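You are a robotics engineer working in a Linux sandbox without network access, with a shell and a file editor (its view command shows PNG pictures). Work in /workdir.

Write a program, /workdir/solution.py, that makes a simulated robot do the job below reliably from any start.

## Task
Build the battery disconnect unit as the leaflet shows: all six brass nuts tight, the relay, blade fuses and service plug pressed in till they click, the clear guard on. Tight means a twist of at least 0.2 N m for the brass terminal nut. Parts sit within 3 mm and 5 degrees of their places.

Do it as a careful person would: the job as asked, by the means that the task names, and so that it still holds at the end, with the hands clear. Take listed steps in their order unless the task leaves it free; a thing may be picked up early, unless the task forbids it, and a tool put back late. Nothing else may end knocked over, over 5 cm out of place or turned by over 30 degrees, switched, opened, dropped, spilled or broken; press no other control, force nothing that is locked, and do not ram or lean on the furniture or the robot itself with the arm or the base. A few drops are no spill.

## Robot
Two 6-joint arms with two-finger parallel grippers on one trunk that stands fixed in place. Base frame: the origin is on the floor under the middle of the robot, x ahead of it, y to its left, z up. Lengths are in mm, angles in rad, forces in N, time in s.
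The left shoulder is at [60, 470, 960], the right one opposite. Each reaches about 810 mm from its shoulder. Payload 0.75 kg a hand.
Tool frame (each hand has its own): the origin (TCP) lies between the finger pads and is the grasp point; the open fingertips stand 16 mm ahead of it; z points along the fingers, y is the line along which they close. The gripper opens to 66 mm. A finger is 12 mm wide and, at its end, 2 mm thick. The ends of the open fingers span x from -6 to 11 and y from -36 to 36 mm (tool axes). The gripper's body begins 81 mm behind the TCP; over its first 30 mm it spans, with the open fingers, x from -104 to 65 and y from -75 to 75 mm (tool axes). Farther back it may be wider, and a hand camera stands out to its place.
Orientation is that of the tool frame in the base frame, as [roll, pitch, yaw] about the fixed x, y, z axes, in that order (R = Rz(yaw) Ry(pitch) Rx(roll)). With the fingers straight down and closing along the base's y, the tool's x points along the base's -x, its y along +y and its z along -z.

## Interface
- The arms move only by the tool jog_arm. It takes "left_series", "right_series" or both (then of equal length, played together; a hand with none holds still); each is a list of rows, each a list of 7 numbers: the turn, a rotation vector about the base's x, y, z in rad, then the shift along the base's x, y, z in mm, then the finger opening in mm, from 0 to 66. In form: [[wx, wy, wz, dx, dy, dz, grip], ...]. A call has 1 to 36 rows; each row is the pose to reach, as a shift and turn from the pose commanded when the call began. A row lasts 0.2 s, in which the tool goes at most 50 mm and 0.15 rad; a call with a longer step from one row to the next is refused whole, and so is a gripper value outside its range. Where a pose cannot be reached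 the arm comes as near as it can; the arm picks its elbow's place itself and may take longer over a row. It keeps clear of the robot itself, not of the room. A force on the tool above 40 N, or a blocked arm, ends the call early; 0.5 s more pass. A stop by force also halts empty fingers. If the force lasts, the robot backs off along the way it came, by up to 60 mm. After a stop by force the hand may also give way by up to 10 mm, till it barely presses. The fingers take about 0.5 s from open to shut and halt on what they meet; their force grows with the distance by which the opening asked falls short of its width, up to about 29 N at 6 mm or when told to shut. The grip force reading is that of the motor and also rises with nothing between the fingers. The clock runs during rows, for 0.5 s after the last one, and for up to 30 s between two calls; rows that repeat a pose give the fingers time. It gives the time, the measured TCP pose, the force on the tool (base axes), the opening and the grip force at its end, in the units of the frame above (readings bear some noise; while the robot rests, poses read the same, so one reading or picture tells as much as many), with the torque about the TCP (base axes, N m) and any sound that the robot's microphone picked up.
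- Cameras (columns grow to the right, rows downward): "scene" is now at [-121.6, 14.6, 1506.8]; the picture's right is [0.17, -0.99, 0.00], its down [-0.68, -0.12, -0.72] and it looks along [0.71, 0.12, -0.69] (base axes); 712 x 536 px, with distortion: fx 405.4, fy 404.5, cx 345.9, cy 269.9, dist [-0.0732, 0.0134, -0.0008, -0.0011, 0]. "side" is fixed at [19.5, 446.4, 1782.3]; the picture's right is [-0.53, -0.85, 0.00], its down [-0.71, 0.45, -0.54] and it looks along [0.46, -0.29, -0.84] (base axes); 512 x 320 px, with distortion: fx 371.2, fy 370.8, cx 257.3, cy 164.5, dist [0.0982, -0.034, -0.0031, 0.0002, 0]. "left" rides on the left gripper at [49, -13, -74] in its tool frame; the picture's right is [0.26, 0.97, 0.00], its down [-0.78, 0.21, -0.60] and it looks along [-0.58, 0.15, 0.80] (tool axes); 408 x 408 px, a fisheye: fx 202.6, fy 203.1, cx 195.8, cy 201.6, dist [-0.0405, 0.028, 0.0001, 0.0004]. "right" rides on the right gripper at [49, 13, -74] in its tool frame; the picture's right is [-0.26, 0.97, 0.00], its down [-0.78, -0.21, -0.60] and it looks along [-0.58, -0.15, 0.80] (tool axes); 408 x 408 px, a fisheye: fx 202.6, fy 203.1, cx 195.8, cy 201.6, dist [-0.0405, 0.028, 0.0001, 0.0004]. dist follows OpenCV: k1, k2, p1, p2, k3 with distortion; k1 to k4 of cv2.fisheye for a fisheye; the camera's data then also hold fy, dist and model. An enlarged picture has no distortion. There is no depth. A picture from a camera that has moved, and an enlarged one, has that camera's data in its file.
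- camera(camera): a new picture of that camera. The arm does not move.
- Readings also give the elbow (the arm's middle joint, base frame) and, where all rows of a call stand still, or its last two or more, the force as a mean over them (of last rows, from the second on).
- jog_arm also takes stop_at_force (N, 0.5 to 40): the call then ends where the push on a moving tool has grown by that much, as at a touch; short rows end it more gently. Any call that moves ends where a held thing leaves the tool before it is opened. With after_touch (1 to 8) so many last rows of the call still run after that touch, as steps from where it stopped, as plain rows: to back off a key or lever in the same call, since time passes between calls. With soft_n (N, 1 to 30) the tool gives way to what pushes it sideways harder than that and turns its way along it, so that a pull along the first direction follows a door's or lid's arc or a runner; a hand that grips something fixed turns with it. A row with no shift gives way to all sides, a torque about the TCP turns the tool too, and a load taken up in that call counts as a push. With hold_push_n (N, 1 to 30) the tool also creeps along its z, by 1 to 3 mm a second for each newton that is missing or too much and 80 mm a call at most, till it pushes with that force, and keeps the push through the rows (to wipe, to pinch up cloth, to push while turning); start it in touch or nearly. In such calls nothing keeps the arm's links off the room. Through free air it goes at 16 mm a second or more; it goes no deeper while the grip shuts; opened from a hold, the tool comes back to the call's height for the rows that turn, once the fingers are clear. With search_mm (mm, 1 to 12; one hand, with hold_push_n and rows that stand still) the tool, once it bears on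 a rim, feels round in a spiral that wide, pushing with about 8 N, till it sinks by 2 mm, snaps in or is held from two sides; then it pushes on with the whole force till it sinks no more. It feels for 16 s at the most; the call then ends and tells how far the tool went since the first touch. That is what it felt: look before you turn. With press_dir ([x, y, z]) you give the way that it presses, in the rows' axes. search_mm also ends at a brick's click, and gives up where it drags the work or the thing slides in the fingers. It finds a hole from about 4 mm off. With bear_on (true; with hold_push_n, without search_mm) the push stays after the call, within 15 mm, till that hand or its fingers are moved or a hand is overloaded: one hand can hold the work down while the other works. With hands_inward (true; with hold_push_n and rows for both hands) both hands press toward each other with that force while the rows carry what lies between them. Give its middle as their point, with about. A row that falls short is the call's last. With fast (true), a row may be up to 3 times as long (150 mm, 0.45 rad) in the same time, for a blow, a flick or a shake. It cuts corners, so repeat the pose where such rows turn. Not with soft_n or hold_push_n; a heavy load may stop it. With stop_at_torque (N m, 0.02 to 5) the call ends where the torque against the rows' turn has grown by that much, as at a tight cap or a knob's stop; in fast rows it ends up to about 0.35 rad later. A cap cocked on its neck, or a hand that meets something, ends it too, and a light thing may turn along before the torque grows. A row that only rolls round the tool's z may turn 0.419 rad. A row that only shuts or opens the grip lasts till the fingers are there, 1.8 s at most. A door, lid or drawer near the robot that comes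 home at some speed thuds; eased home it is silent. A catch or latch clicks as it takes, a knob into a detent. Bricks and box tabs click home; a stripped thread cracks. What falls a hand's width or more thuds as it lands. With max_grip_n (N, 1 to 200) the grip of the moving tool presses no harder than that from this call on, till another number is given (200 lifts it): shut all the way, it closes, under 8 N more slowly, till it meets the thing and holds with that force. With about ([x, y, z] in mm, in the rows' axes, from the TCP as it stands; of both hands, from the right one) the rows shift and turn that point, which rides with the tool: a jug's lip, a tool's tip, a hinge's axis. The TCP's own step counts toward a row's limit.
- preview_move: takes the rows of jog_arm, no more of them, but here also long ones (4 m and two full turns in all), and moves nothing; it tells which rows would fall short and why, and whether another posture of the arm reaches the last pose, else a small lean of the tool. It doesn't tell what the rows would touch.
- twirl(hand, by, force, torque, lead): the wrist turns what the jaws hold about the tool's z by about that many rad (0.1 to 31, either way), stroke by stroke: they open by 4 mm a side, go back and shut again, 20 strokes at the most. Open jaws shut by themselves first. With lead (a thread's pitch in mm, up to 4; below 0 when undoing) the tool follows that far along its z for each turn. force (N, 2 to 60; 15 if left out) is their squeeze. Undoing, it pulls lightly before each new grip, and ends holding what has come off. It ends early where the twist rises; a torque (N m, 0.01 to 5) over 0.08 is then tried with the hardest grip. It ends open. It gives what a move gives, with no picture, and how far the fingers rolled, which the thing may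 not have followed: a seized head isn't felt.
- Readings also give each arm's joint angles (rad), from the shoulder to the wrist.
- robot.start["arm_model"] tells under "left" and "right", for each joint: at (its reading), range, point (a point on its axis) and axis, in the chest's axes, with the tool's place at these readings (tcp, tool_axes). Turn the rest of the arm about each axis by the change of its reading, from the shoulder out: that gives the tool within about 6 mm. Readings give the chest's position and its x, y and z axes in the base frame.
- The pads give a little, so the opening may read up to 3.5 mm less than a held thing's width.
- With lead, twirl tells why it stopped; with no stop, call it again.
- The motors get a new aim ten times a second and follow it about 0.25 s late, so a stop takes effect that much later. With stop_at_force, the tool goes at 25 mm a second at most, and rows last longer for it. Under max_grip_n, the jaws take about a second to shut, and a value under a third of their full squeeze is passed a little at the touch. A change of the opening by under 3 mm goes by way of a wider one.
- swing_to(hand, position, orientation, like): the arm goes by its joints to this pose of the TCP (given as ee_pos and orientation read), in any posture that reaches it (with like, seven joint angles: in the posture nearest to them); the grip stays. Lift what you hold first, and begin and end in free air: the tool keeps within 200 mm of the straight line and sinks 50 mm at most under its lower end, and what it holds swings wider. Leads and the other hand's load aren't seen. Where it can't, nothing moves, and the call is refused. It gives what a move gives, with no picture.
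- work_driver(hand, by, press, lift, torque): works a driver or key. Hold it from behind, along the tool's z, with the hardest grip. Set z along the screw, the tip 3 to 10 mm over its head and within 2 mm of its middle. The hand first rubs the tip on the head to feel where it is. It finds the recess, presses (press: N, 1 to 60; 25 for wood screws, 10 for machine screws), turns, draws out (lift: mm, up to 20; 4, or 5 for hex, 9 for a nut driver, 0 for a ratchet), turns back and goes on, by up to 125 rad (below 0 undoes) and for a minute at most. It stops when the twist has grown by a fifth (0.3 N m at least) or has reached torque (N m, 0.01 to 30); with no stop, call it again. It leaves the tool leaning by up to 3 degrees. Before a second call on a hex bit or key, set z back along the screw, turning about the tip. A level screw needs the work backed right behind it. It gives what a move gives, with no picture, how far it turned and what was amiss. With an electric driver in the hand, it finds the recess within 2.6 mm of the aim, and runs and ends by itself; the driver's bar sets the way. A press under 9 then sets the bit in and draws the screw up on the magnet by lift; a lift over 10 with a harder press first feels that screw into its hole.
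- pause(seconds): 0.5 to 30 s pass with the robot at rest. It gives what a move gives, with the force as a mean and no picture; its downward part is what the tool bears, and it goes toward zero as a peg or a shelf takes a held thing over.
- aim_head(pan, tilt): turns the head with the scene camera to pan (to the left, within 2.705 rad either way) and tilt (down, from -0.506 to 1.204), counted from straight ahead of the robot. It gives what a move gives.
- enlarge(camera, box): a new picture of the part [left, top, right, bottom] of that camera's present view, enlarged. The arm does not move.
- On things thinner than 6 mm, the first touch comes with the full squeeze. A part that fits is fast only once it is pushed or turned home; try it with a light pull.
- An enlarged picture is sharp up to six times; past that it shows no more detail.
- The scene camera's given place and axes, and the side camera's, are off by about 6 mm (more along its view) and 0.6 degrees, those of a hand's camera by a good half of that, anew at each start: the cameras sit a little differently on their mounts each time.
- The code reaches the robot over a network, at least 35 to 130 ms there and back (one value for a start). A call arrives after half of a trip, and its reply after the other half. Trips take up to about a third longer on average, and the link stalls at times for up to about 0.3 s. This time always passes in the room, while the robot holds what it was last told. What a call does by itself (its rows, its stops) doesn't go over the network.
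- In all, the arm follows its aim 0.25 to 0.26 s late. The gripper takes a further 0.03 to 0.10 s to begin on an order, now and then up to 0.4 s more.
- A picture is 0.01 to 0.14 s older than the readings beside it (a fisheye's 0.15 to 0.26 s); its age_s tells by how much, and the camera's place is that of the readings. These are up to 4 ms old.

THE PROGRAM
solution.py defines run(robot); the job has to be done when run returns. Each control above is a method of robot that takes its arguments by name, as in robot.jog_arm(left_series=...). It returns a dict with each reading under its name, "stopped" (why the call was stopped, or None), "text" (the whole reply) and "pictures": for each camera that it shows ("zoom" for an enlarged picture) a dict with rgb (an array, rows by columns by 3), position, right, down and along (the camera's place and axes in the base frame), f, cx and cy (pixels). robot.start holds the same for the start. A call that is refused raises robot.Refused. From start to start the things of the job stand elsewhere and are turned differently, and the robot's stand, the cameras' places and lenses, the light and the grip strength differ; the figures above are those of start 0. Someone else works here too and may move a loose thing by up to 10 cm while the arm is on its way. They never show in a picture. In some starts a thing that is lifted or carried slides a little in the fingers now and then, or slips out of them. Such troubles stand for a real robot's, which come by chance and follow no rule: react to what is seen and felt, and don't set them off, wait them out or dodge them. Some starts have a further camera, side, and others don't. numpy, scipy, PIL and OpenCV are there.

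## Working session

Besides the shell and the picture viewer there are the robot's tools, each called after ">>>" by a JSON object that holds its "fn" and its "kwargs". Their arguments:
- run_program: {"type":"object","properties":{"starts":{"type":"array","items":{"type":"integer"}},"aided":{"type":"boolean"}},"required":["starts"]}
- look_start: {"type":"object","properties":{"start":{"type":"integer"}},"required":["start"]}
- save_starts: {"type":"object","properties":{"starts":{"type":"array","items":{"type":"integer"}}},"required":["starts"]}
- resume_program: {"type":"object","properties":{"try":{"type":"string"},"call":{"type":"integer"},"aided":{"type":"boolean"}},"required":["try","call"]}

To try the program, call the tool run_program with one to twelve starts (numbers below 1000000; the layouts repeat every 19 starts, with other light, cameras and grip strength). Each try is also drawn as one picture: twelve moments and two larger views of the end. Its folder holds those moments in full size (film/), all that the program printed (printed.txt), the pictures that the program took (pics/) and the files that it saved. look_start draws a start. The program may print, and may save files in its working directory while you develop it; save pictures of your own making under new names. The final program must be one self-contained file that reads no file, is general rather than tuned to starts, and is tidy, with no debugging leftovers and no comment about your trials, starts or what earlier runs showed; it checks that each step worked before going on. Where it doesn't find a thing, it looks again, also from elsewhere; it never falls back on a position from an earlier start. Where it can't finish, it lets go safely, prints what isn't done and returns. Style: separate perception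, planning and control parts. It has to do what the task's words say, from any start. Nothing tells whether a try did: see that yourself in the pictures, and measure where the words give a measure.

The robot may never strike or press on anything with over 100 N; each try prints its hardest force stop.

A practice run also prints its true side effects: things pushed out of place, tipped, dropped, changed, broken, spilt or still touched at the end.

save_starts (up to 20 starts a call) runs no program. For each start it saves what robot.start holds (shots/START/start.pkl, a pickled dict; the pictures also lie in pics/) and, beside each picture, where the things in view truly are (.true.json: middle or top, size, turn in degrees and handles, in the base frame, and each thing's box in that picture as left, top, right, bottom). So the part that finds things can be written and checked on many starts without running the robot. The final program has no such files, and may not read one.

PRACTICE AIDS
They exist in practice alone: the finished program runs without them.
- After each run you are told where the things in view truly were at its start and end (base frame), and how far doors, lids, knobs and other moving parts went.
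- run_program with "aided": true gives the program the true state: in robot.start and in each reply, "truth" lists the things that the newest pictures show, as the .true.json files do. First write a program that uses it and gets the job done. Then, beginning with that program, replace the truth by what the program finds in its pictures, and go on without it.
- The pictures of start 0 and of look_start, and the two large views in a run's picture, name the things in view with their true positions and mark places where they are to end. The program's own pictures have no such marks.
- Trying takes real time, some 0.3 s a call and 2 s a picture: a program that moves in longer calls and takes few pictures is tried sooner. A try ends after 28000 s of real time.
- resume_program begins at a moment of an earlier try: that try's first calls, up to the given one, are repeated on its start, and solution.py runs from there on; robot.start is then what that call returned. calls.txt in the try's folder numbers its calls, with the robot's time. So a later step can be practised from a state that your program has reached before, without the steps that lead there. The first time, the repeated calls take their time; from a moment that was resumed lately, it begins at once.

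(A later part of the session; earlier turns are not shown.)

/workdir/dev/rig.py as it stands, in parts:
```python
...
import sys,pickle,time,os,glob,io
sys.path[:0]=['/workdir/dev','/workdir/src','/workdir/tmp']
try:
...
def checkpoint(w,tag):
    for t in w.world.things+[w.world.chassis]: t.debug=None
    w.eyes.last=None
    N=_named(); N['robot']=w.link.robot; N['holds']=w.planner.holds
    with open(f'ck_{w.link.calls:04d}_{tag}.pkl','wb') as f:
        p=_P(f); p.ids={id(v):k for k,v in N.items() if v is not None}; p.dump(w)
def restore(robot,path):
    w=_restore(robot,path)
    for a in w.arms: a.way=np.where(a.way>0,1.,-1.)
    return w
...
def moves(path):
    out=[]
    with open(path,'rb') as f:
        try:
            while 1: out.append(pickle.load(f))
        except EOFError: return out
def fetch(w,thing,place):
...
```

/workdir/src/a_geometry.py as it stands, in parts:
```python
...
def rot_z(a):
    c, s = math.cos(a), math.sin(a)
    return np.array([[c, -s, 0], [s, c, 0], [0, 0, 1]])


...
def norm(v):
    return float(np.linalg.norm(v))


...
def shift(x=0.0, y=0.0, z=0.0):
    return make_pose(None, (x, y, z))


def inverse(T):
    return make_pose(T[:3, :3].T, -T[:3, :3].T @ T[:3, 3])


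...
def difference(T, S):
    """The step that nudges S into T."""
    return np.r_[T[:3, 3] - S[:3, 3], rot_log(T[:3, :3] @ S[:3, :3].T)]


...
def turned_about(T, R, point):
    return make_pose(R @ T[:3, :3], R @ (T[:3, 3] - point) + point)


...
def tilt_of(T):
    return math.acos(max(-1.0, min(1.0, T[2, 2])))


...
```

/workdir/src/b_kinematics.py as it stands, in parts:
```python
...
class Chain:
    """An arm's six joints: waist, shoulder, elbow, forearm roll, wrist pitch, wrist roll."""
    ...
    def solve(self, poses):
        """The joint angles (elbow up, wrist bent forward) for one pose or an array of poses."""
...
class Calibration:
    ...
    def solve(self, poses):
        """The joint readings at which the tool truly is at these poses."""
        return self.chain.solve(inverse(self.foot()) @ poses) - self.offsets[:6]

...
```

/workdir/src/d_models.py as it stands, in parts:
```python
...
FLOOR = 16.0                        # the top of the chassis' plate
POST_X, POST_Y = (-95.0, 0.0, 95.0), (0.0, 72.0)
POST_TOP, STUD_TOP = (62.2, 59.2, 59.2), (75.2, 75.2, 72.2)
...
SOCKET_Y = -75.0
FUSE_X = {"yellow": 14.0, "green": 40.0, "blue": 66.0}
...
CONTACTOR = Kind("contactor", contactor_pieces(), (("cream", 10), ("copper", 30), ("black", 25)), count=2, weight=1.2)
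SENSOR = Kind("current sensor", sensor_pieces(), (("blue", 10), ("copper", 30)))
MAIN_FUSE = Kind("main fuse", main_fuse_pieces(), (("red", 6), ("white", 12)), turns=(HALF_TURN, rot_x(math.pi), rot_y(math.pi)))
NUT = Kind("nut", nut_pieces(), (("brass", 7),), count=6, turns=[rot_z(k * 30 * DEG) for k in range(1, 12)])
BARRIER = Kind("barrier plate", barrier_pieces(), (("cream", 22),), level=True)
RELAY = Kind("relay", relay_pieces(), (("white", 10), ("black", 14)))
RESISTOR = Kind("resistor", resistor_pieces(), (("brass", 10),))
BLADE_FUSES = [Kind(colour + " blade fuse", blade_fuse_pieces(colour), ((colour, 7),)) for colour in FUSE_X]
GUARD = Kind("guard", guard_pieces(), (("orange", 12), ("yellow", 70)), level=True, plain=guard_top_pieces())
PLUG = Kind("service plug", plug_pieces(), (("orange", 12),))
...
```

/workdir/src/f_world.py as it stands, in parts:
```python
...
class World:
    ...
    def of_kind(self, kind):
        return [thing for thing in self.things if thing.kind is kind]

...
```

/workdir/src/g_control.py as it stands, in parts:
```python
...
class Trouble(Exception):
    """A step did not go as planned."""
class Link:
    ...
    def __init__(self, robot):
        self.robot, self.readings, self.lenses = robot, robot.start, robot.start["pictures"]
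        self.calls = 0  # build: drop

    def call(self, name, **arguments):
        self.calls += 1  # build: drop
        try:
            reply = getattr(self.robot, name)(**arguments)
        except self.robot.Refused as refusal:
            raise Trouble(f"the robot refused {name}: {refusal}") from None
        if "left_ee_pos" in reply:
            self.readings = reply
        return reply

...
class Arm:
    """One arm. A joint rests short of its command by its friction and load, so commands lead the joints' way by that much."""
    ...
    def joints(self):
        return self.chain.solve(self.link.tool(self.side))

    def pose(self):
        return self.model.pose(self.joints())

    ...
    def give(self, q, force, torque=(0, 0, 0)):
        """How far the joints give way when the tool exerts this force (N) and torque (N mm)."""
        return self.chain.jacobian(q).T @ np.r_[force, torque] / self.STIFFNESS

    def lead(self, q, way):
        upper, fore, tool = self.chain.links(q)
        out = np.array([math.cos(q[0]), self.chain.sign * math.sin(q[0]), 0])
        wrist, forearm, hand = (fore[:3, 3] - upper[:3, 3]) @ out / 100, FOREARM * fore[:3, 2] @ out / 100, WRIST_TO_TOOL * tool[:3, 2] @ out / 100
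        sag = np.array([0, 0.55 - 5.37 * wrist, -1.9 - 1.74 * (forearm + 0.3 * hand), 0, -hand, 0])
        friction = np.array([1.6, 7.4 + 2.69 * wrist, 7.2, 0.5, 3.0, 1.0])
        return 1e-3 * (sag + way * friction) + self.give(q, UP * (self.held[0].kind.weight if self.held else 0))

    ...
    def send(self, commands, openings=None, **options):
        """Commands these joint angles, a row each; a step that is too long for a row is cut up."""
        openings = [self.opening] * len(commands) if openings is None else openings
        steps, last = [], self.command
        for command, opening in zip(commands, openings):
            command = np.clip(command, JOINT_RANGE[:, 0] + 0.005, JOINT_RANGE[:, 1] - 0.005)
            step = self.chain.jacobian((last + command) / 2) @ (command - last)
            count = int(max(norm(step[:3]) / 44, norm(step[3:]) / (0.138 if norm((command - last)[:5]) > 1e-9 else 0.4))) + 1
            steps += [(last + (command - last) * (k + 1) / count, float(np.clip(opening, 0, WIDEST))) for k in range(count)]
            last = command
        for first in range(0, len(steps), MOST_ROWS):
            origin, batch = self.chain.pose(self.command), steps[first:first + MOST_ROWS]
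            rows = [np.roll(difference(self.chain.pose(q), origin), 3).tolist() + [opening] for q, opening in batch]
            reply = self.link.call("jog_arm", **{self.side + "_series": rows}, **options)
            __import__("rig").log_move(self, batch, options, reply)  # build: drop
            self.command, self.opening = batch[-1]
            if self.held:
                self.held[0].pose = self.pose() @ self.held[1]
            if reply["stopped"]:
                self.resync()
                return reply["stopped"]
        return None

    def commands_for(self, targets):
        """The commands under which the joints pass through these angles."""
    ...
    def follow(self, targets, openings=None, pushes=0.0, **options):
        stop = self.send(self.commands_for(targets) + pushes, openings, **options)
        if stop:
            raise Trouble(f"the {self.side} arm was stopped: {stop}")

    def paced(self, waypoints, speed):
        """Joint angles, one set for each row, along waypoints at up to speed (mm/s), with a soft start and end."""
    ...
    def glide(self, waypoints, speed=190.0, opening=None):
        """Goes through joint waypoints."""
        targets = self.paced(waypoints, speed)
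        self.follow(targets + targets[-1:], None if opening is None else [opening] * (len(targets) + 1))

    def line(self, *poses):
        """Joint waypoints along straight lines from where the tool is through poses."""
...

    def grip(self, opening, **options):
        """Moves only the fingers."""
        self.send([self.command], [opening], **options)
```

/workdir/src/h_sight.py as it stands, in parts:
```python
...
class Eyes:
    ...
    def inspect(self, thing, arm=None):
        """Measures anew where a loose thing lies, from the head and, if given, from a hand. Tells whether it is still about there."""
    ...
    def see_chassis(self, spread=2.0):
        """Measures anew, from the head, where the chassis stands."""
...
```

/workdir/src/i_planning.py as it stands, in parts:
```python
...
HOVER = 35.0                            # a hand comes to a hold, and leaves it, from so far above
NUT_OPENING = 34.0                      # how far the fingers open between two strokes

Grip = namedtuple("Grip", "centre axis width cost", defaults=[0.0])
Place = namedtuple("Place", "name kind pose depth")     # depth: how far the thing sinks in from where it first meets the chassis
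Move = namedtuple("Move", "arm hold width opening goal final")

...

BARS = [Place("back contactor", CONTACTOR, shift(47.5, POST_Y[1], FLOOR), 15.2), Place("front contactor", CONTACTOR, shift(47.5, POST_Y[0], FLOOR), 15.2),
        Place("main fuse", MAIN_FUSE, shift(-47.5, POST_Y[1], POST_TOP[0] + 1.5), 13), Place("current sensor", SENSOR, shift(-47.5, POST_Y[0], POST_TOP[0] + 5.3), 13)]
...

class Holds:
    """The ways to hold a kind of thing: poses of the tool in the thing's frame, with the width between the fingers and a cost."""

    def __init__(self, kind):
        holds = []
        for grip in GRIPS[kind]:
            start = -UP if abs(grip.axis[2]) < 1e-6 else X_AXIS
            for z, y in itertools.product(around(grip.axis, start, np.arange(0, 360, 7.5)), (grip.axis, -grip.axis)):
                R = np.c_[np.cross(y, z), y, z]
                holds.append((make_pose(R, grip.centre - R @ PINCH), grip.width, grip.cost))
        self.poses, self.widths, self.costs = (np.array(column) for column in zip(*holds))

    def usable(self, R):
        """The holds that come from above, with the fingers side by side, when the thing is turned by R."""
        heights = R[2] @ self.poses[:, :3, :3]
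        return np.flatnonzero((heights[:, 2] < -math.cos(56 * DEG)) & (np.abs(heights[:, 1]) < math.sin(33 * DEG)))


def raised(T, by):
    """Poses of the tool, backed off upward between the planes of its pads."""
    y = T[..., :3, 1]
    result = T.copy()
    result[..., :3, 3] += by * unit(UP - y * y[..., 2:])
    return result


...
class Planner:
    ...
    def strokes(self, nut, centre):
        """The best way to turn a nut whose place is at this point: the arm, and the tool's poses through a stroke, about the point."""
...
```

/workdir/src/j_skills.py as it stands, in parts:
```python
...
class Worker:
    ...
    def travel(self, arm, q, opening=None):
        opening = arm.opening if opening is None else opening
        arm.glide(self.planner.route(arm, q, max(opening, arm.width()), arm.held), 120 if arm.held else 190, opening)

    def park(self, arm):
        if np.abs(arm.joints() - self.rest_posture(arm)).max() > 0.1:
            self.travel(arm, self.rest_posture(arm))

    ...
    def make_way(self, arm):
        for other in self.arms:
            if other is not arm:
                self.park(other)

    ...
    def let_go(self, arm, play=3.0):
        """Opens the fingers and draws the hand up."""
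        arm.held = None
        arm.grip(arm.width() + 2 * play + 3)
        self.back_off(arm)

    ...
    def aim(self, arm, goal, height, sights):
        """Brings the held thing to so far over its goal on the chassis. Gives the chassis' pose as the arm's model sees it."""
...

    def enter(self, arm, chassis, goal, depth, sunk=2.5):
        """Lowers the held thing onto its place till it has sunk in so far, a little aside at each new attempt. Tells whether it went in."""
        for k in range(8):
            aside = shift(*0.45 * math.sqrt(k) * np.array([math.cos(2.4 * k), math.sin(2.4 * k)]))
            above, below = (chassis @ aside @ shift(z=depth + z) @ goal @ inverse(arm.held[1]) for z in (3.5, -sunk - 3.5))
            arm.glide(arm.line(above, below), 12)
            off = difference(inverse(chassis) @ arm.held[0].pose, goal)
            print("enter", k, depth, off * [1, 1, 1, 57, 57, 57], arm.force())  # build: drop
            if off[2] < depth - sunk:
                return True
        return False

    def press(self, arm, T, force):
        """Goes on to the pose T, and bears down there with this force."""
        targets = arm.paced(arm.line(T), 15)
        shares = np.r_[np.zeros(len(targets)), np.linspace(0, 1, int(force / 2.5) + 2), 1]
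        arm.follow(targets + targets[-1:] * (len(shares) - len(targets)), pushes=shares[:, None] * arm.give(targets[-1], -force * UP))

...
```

>>> {"fn": "resume_program", "kwargs": {"try": "014_start4", "call": 170}}

```text
start 4: the program ran to its end; ended at 411 s after 81 calls; force stops 0; side effects: none; picture: runs/017_start4/film.png
truly, at the start (base frame, mm): disconnect unit chassis middle [492.0, -28.0, 778.0], turned -90.0 degrees; contactor middle [603.0, -262.0, 773.0], turned -90.0 degrees; contactor middle [705.0, -361.0, 765.0], turned -53.0 degrees; main fuse middle [528.0, -262.0, 764.0], turned -90.0 degrees; current sensor middle [361.0, -455.0, 759.0], turned -179.0 degrees; barrier plate middle [469.0, 280.0, 780.0], turned -90.0 degrees; precharge resistor middle [351.0, -80.0, 749.0], turned 98.0 degrees; clear touch guard middle [656.0, 312.0, 795.0], turned 156.0 degrees; brass terminal nut middle [310.0, 168.0, 749.0], turned 11.0 degrees; brass terminal nut middle [426.0, 182.0, 756.0], turned 160.0 degrees; brass terminal nut middle [294.0, 246.0, 748.0], turned 121.0 degrees; brass terminal nut middle [319.0, 16.0, 748.0], turned 157.0 degrees; brass terminal nut middle [301.0, 335.0, 752.0], turned 92.0 degrees; brass terminal nut middle [523.0, 172.0, 756.0], turned -82.0 degrees; precharge relay middle [373.0, -295.0, 763.0], turned 52.0 degrees; yellow blade fuse middle [532.0, -494.0, 744.0], turned 129.0 degrees
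truly, at the end (base frame, mm): disconnect unit chassis middle [492.0, -28.0, 778.0], turned -90.0 degrees; contactor middle [492.0, -76.0, 781.0], turned -90.0 degrees; contactor middle [564.0, -74.0, 781.0], turned -90.0 degrees; main fuse middle [528.0, -262.0, 764.0], turned -90.0 degrees; current sensor middle [361.0, -455.0, 759.0], turned -179.0 degrees; barrier plate middle [469.0, 280.0, 780.0], turned -90.0 degrees; precharge resistor middle [351.0, -80.0, 749.0], turned 98.0 degrees; clear touch guard middle [656.0, 312.0, 795.0], turned 156.0 degrees; brass terminal nut middle [310.0, 168.0, 749.0], turned 11.0 degrees; brass terminal nut middle [426.0, 182.0, 756.0], turned 160.0 degrees; brass terminal nut middle [294.0, 246.0, 748.0], turned 121.0 degrees; brass terminal nut middle [492.0, -123.0, 811.0], turned 127.0 degrees; brass terminal nut middle [301.0, 335.0, 752.0], turned 92.0 degrees; brass terminal nut middle [523.0, 172.0, 756.0], turned -82.0 degrees; precharge relay middle [373.0, -295.0, 763.0], turned 52.0 degrees; yellow blade fuse middle [532.0, -494.0, 744.0], turned 129.0 degrees
RESTORE differs 0.3464101615138214
cost 0.0 right True tilt 0 0 0.2s
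take: off 0.7985277562094106 4.42397098030106
at grasp [-0.12  0.22  0.84 -0.   -0.14  0.14]
width 26.0 26.8 25.7
in hand [ 0.36  0.06 -0.27  0.37 -0.24  0.74] 26.0
aim [ 0.55 -0.14  0.85 -0.18  0.75 -0.02] [ 0.5  -0.2   0.37 -0.06 -0.07 -0.02]
enter 0 10 [ 0.   -0.21  8.17  0.17 -0.06 -0.01] [12.  10.7 12.6]
True
nut [ 0.14 -0.38  8.04  1.1  -0.    0.49]
right 46 180.0
0 w 24.8 24.1 stop None lag 0.009 [0.18, -0.07, 0.05] 297.2 []
   nut [-0.66  0.49  8.35  0.69  0.41 13.17] [-0.31  0.35 -0.81  0.06  0.09  0.29]
1 w 26.0 24.1 stop None lag 0.012 [0.27, -0.3, 0.08] 313.3 []
   nut [-0.02 -0.45  5.9  -0.02 -0.07 24.95] [ 0.59  1.33  4.72  0.44 -0.36  0.29]
2 w 26.2 26.2 stop None lag 0.014 [0.29, -0.48, 0.0] 329.3 []
   nut [-0.29  0.05  5.76  0.14  0.38 21.47] [-0.8  -0.26  0.29 -0.1   0.06  0.58]
3 w 24.1 24.1 stop None lag 0.015 [0.2, -0.26, 0.01] 345.2 []
   nut [-0.45 -0.01  4.7   0.22  0.46 15.41] [ 0.59  1.63  4.52  0.06 -0.2   0.52]
4 w 25.8 25.8 stop None lag 0.012 [0.22, -0.39, 0.05] 360.5 []
   nut [-0.5   0.11  3.33  0.2   0.59  9.33] [-0.3   0.54  0.19 -0.01 -0.01  0.57]
5 w 24.0 24.0 stop None lag 0.012 [-0.19, 0.17, 0.09] 376.3 []
   nut [-0.32  0.24  2.28  0.31  0.3   1.5 ] [-0.1   0.94  1.46 -0.09 -0.1   0.17]
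6 w 26.0 24.2 stop stopped in row 17 (right hand): the torque grew by the amount asked; the commanded pose is now the measured one lag 2.546 [0.45, -0.45, 0.0] 390.8 []
lag 0.023 q 0.381 [0.09, -0.14, 0.35] 24.3 []
lag 0.027 q 0.406 [0.11, -0.08, 0.41] 24.3 []
lag 0.035 q 0.429 [0.16, -0.14, 0.44] 24.3 []
lag 0.032 q 0.462 [0.3, -0.4, 0.44] 24.4 []
lag 0.030 q 0.494 [0.15, -0.39, 0.41] 24.7 []
lag 0.029 q 0.524 [-0.21, 0.44, 0.4] 24.8 []
lag 0.025 q 0.559 [-0.24, 0.48, 0.37] 24.9 []
lag 0.029 q 0.585 [0.37, -0.19, 0.39] 25.0 []
lag 0.025 q 0.619 [0.21, 0.0, 0.39] 25.1 []
lag 0.026 q 0.648 [0.34, -0.14, 0.42] 24.9 []
lag 0.026 q 0.678 [-0.41, 0.32, 0.43] 25.0 []
lag 0.020 q 0.714 [0.39, -0.23, 0.34] 25.0 []
lag 0.027 q 0.737 [-0.36, 0.15, 0.38] 25.3 []
lag 0.015 q 0.779 [0.26, -0.22, 0.24] 24.8 []
nut [-0.25 -1.21  1.5   0.29  0.93  7.4 ]
```

```bash
cd /workdir
cat > tmp/l3.py <<'E'
from rig import *
M=moves(sys.argv[1]+'/moves.pkl'); a,b=int(sys.argv[2]),int(sys.argv[3])
for m in M[a:b]:
    ch=Chain(m['side']); print(m['call'],m['clock'],len(m['rows']),ch.pose(m['q'])[:3,3],'lead',((m['rows'][-1]-m['q'])*1e3).round(),m['way'][1:3],m['force'])
E
./py tmp/l3.py runs/017_start4 12 34
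```

```text
192 290.1 6 [ 493.  -121.1  833.8] lead [-1. -2. -5.  3.  2.  5.] [1. 1.] [5.4 4.5 5.4]
193 291.1 1 [ 492.1 -120.3  833.7] lead [-2. -2. -6. -1.  2.  3.] [ 1. -1.] [-10.1  -6.8   5. ]
194 297.2 28 [ 492.2 -120.1  832. ] lead [-2. -8. -0. -1. -2.  9.] [ 1. -1.] [-10.5  -8.2   2.1]
195 299.0 1 [ 492.2 -120.1  832.1] lead [-2. -8.  0. -1. -2.  5.] [ 1. -1.] [-5.1 -4.3 -0.9]
197 305.4 28 [ 491.  -122.7  824.7] lead [ -0. -15. -13.   1.   8.  -6.] [ 1. -1.] [-1.6 -0.2  0. ]
198 306.4 2 [ 493.  -121.   836.2] lead [ -0. -42. -22.   1.   9.  -4.] [-1. -1.] [14.5 12.5 -4.4]
199 307.1 1 [ 492.3 -120.4  836.3] lead [ -1. -41. -24.  -1.  10.  -3.] [ 1. -1.] [-0.4  1.1 -3.6]
200 313.3 28 [ 492.9 -119.   837.7] lead [ -3. -45. -12.  -1.   2.  12.] [ 1. -1.] [-3.8 -1.6 -3. ]
201 314.2 1 [ 493.1 -119.1  838. ] lead [ -2. -43. -14.  -2.   4.   5.] [ 1. -1.] [11.   9.  -4.4]
204 321.3 28 [ 494.7 -119.7  840.5] lead [ -0. -38. -15.   0.   7.  -5.] [ 1. -1.] [ 1.3  1.1 -6. ]
205 322.2 2 [ 493.  -121.3  832.4] lead [ 4. -1. -5. -1. -0. -0.] [1. 1.] [4.8 3.1 5.2]
206 323.2 1 [ 492.4 -120.5  832. ] lead [ 2. -5.  2. -2. -6.  2.] [ 1. -1.] [6.4 4.1 8.7]
207 329.3 28 [ 492.1 -120.4  830.9] lead [ 1. -4. -5.  0.  1. 14.] [ 1. -1.] [-16.7 -13.6   0.9]
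208 330.7 1 [ 491.7 -120.7  831.1] lead [ 1. -5. -3.  1. -4.  9.] [ 1. -1.] [-8.1 -5.7 -2.5]
210 337.1 28 [ 490.7 -120.9  825.7] lead [  1. -13.  -6.  -1.   1. -10.] [ 1. -1.] [-2.5 -2.   1.9]
211 338.1 2 [ 492.5 -119.7  831.5] lead [  1. -54.  -6.  -1.  -4.  -2.] [-1. -1.] [-3.3 -3.5 -9.1]
212 339.0 1 [ 493.1 -119.9  832.4] lead [  2. -53.  -6.  -1.  -4.  -1.] [-1.  1.] [19.7 16.2  0.7]
213 345.2 28 [ 492.3 -119.6  831.5] lead [ -0. -49. -16.   1.   6.  15.] [-1.  1.] [-11.6  -9.   -9.6]
214 346.1 1 [ 493.1 -118.8  835.2] lead [ -1. -49.  -2.   1.  -8.   7.] [-1.  1.] [-2.6 -3.  -6.7]
216 352.5 28 [ 493.8 -118.7  836.9] lead [  0. -43.  -8.   1.  -0. -11.] [-1.  1.] [ 2.6  2.3 -4.7]
217 353.4 2 [ 493.  -119.8  831. ] lead [ 0. -7.  6.  2. -6. -3.] [1. 1.] [5.9 4.8 6.3]
218 354.4 1 [ 493.2 -120.   830.6] lead [ 1. -6.  2.  2. -2. -3.] [1. 1.] [12.2 11.  11.4]
```

```bash
cd /workdir
python3 - <<'E'
def sub(p,a,b):
    s=open(p).read(); assert s.count(a)==1,(p,a); open(p,'w').write(s.replace(a,b))
p='src/i_planning.py'
s=open(p).read()
a=s.index('BARS = ['); b=s.index('class Holds')
s=s[:a]+'''BAR_ENDS = np.array([(-47.5, 0, 0), (47.5, 0, 0)])
BARS = [Place("back contactor", CONTACTOR, shift(47.5, POST_Y[1], FLOOR), 15.2, BAR_ENDS + 45 * UP),
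        Place("front contactor", CONTACTOR, shift(47.5, POST_Y[0], FLOOR), 15.2, BAR_ENDS + 45 * UP),
        Place("main fuse", MAIN_FUSE, shift(-47.5, POST_Y[1], 64.5), 12.2, BAR_ENDS),
        Place("current sensor", SENSOR, shift(-47.5, POST_Y[0], 68.3), 12.2, BAR_ENDS - 4 * UP)]
NUTS = [Place(f"{row} {column} nut", NUT, shift(x, y, top - 8.9), 8.9, [6 * UP], 1.2)
        for row, y in zip(("back", "front"), POST_Y[::-1]) for column, x, top in zip(("left", "middle", "right"), POST_X, STUD_TOP)]
PLATE = Place("barrier plate", BARRIER, shift(0, 36, FLOOR), 25.6, [(-108, 0, 0), (108, 0, 0)])
SMALL_PARTS = [Place("relay", RELAY, shift(-26, SOCKET_Y, 20.7), 10.8, [4 * UP], clicks=True),
               Place("resistor", RESISTOR, shift(-92.1, SOCKET_Y, FLOOR), 10.4, [(-30, 0, 0), (30, 0, 0)])]
SMALL_PARTS += [Place(kind.name, kind, shift(x, SOCKET_Y, 19.5), 12, [4 * UP], clicks=True) for kind, x in zip(BLADE_FUSES, FUSE_X.values())]
COVER = Place("guard", GUARD, shift(0, 36, FLOOR), 9.8, [(x, y, 10) for x in (-127, 127) for y in (-67, 67)])
SERVICE = Place("service plug", PLUG, shift(108, SOCKET_Y, 19.5), 16, [6 * UP], clicks=True)


'''+s[b:]
s=s.replace('''Place = namedtuple("Place", "name kind pose depth")     # depth: how far the thing sinks in from where it first meets the chassis
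''','''# depth: how far the thing sinks in from where it first meets the chassis; sights: where it does so; entered: the depth that shows it is in.
Place = namedtuple("Place", "name kind pose depth sights entered clicks", defaults=[2.5, False])
''')
s=s.replace('''NUT_OPENING = 34.0 ''','''PITCH = 1.25                            # of the studs' thread
NUT_OPENING = 34.0 ''')
open(p,'w').write(s)

p='src/g_control.py'
sub(p,'''        self.calls = 0  # build: drop
''','''        self.sounds = []
        self.calls = 0  # build: drop
''')
sub(p,'''        if "left_ee_pos" in reply:
''','''        self.sounds += [line for line in reply["text"].splitlines() if "sound" in line]
        if "left_ee_pos" in reply:
''')
sub(p,'''    def grip(self''','''    def press(self, T, force):
        """Goes on to the pose T, and bears down there with this force."""
        targets = self.paced(self.line(T), 15)
        shares = np.r_[np.zeros(len(targets)), np.linspace(0, 1, int(force / 2.5) + 2), 1]
        self.follow(targets + targets[-1:] * (len(shares) - len(targets)), pushes=shares[:, None] * self.give(targets[-1], -force * UP))

    def ease(self, q=None):
        """Takes the push off the joints, so that they stay where they are, or creep toward q."""
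        q = self.joints() if q is None else q
        self.send([q + self.lead(q, 0)])

    def grip(self''')
sub(p,"else 0.4)))","else 0.41)))")
p='src/j_skills.py'
s=open(p).read()
a=s.index('    def enter(')
s=s[:a]+'''    def enter(self, arm, chassis, goal, place):
        """Lowers the held thing onto its place, a little aside at each new attempt. Tells whether it went in."""
        for k in range(8):
            aside = shift(*0.45 * math.sqrt(k) * np.array([math.cos(2.4 * k), math.sin(2.4 * k)]))
            above, below = (chassis @ aside @ shift(z=place.depth + z) @ goal @ inverse(arm.held[1]) for z in (3.5, -place.entered - 3.5))
            arm.glide(arm.line(above, below), 12)
            off = difference(inverse(chassis) @ arm.held[0].pose, goal)
            print("enter", k, place.depth, off * [1, 1, 1, 57, 57, 57], arm.force())  # build: drop
            if off[2] < place.depth - place.entered:
                return True
        return False

    def seat(self, arm, goal, place):
        """Puts the held thing into its place and lets go of it."""
        thing = arm.held[0]
        chassis = self.aim(arm, goal, place.depth + 5, place.sights)
        if not self.enter(arm, chassis, goal, place):
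            raise Trouble(f"the {place.name} did not go in")
        if place.kind is not NUT:
            for force in (0, 6, 12, 18, 24) if place.clicks else (2,):
                self.link.sounds.clear()
                arm.press(chassis @ goal @ inverse(arm.held[1]), force)
                print("press", force, difference(inverse(chassis) @ thing.pose, goal) * [1, 1, 1, 57, 57, 57], arm.force(), self.link.sounds)  # build: drop
                if any("click" in sound for sound in self.link.sounds):
                    break
        arm.ease()
        self.let_go(arm)
        self.eyes.inspect(thing, arm)
        print("seated", place.name, difference(inverse(chassis) @ thing.pose, goal) * [1, 1, 1, 57, 57, 57])  # build: drop
        thing.place = place

    def screw(self, nut):
        """Turns a nut that sits on its stud, stroke by stroke, till it is tight."""
        end = (self.world.chassis.pose @ nut.place.pose)[:3, 3]
        arm, poses = self.planner.strokes(nut, end)
        upright = tilt_of(poses[0]) > math.pi - 0.01
        print("strokes", arm.side, len(poses), 180 - tilt_of(poses[0]) / DEG)  # build: drop
        self.make_way(arm)
        self.travel(arm, arm.model.solve(raised(shift(*nut.pose[:3, 3]) @ poses[0], 25)), NUT_OPENING)
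        self.eyes.inspect(nut, arm)
        centre, turns = nut.pose[:3, 3].copy(), (len(poses) - 1) * 7.5 / 360
        arm.glide(arm.line(shift(*centre) @ poses[0]), 40)
        for k in range(int(9 / turns) + 1):
            stroke = arm.model.solve(shift(*centre) @ poses)
            if upright:
                arm.ease(stroke[0])
            start = arm.pose()  # build: drop
            arm.grip(0)
            width = arm.width()  # build: drop
            stop = arm.send(self._sweep(arm, stroke, upright), stop_at_torque=0.25)
            print(k, stop, width, arm.width(), (difference(start, shift(*centre) @ poses[0]))[:3], (difference(arm.pose(), shift(*centre) @ poses[-1]) * [1, 1, 1, 57, 57, 57]), self.link.readings[arm.side + "_ft_torque"])  # build: drop
            if stop:
                break
            arm.grip(NUT_OPENING)
            centre[2] = max(centre[2] - PITCH * turns, end[2])
            arm.send(self._sweep(arm, arm.model.solve(shift(*centre) @ poses)[::-1], upright))
        for _ in range(3):  # build: drop
            T = turned_about(arm.pose(), rot_z(-0.06), centre)  # build: drop
            arm.follow([arm.model.solve(T)] * 3)  # build: drop
            print("   more", difference(arm.pose(), T) * [1, 1, 1, 57, 57, 57], self.link.readings[arm.side + "_ft_torque"], arm.width())  # build: drop
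        arm.ease()
        self.let_go(arm)
        self.eyes.inspect(nut, arm)
        print("screwed", nut.pose[:3, 3] - end, self.link.sounds)  # build: drop

    @staticmethod
    def _sweep(arm, stroke, upright):
        if not upright:
            return arm.commands_for(list(stroke[1:]) + [stroke[-1]])
        return [np.r_[arm.command[:5], stroke[-1, 5]]]
'''
open(p,'w').write(s)
E
sed -i 's/    for a in w.arms: a.way=np.where(a.way>0,1.,-1.)/    for a in w.arms: a.way=np.where(a.way>0,1.,-1.)\n    w.link.__dict__.setdefault("sounds",[])/' dev/rig.py
cat > solution.py <<'E'
import sys; sys.path.insert(0,'/workdir/dev')
from rig import *
import traceback
def run(robot):
    w=restore(robot,'014_start4/ck_0170*.pkl'); W=w.world
    for place in BARS[2:]+[NUTS[1]]+[PLATE]+SMALL_PARTS+[COVER,SERVICE]:
        print('==',place.name,w.link.calls,w.link.readings['clock'],'f',__import__('rig')._n)
        thing=min([t for t in W.of_kind(place.kind) if not t.place],key=lambda t:norm(t.pose[:3,3]-W.chassis.pose[:3,3]))
        try:
            arm,goal=fetch(w,thing,place); w.seat(arm,goal,place)
            if place.kind is NUT: w.screw(thing)
            w.park(arm); w.eyes.see_chassis()
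            checkpoint(w,place.name.replace(' ','_'))
        except Exception as e:
            print(traceback.format_exc()[-300:])
            if any(a.held for a in w.arms): return
E
```

```text
(no output)
```

>>> {"fn": "resume_program", "kwargs": {"try": "014_start4", "call": 170}}

```text
start 4: the program ran to its end; ended at 281 s after 16 calls; force stops 1, the hardest at 40 N; side effects: du fuse is still touched; picture: runs/018_start4/film.png
truly, at the start (base frame, mm): disconnect unit chassis middle [492.0, -28.0, 778.0], turned -90.0 degrees; contactor middle [603.0, -262.0, 773.0], turned -90.0 degrees; contactor middle [705.0, -361.0, 765.0], turned -53.0 degrees; main fuse middle [528.0, -262.0, 764.0], turned -90.0 degrees; current sensor middle [361.0, -455.0, 759.0], turned -179.0 degrees; barrier plate middle [469.0, 280.0, 780.0], turned -90.0 degrees; precharge resistor middle [351.0, -80.0, 749.0], turned 98.0 degrees; clear touch guard middle [656.0, 312.0, 795.0], turned 156.0 degrees; brass terminal nut middle [310.0, 168.0, 749.0], turned 11.0 degrees; brass terminal nut middle [426.0, 182.0, 756.0], turned 160.0 degrees; brass terminal nut middle [294.0, 246.0, 748.0], turned 121.0 degrees; brass terminal nut middle [319.0, 16.0, 748.0], turned 157.0 degrees; brass terminal nut middle [301.0, 335.0, 752.0], turned 92.0 degrees; brass terminal nut middle [523.0, 172.0, 756.0], turned -82.0 degrees; precharge relay middle [373.0, -295.0, 763.0], turned 52.0 degrees; yellow blade fuse middle [532.0, -494.0, 744.0], turned 129.0 degrees
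truly, at the end (base frame, mm): disconnect unit chassis middle [492.0, -28.0, 778.0], turned -90.0 degrees; contactor middle [492.0, -76.0, 781.0], turned -90.0 degrees; contactor middle [564.0, -74.0, 781.0], turned -90.0 degrees; main fuse middle [563.0, 20.0, 817.0], turned -89.0 degrees; current sensor middle [361.0, -455.0, 759.0], turned -179.0 degrees; barrier plate middle [469.0, 280.0, 780.0], turned -90.0 degrees; precharge resistor middle [351.0, -80.0, 749.0], turned 98.0 degrees; clear touch guard middle [656.0, 312.0, 795.0], turned 156.0 degrees; brass terminal nut middle [310.0, 168.0, 749.0], turned 11.0 degrees; brass terminal nut middle [426.0, 182.0, 756.0], turned 160.0 degrees; brass terminal nut middle [294.0, 246.0, 748.0], turned 121.0 degrees; brass terminal nut middle [319.0, 16.0, 748.0], turned 157.0 degrees; brass terminal nut middle [301.0, 335.0, 752.0], turned 92.0 degrees; brass terminal nut middle [523.0, 172.0, 756.0], turned -82.0 degrees; precharge relay middle [373.0, -295.0, 763.0], turned 52.0 degrees; yellow blade fuse middle [532.0, -494.0, 744.0], turned 129.0 degrees
RESTORE differs 0.3464101615138214
== main fuse 170 260.6 f [0]
cost 3.9 right True tilt 39 39 0.2s
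take: off 2.043638981039128 0.8753135458611851
at grasp [ 0.4   0.13 -1.01 -0.36 -0.14  0.3 ]
width 24.6 25.8 25.6
in hand [ 0.59  0.2  -0.83 -0.04  0.62  0.23] 24.2
aim [ 0.06 -0.58  0.16 -0.59 -1.   -0.13] [ 0.4  -0.58 -0.15  0.01 -0.09 -0.02]
ntrol.py", line 135, in follow
    raise Trouble(f"the {self.side} arm was stopped: {stop}")
g_control.Trouble: the right arm was stopped: stopped in row 4 (right hand): the force on the tool passed its limit at 40 N (the readings are from after the stop); the commanded pose is now the measured one
```

```bash
cd /workdir; wc src/*.py dev/*.py solution.py
```

```text
   331   1590  13451 src/a_geometry.py
   128    834   6542 src/b_kinematics.py
   271   1822  14552 src/c_fitting.py
   197   1425  10837 src/d_models.py
   216   1435  12605 src/e_search.py
   204   1528  12894 src/f_world.py
   185   1047   9049 src/g_control.py
   149    945   8631 src/h_sight.py
   361   2755  21922 src/i_planning.py
   187   1015   9548 src/j_skills.py
    51    176   2782 dev/bundle.py
    59    189   3029 dev/hx.py
    46    141   2293 dev/kin.py
    97    247   6428 dev/pmodels.py
    71    239   3563 dev/rig.py
    31    109   1850 dev/viz.py
    16     51    803 solution.py
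  2600  15548 140779 total
```

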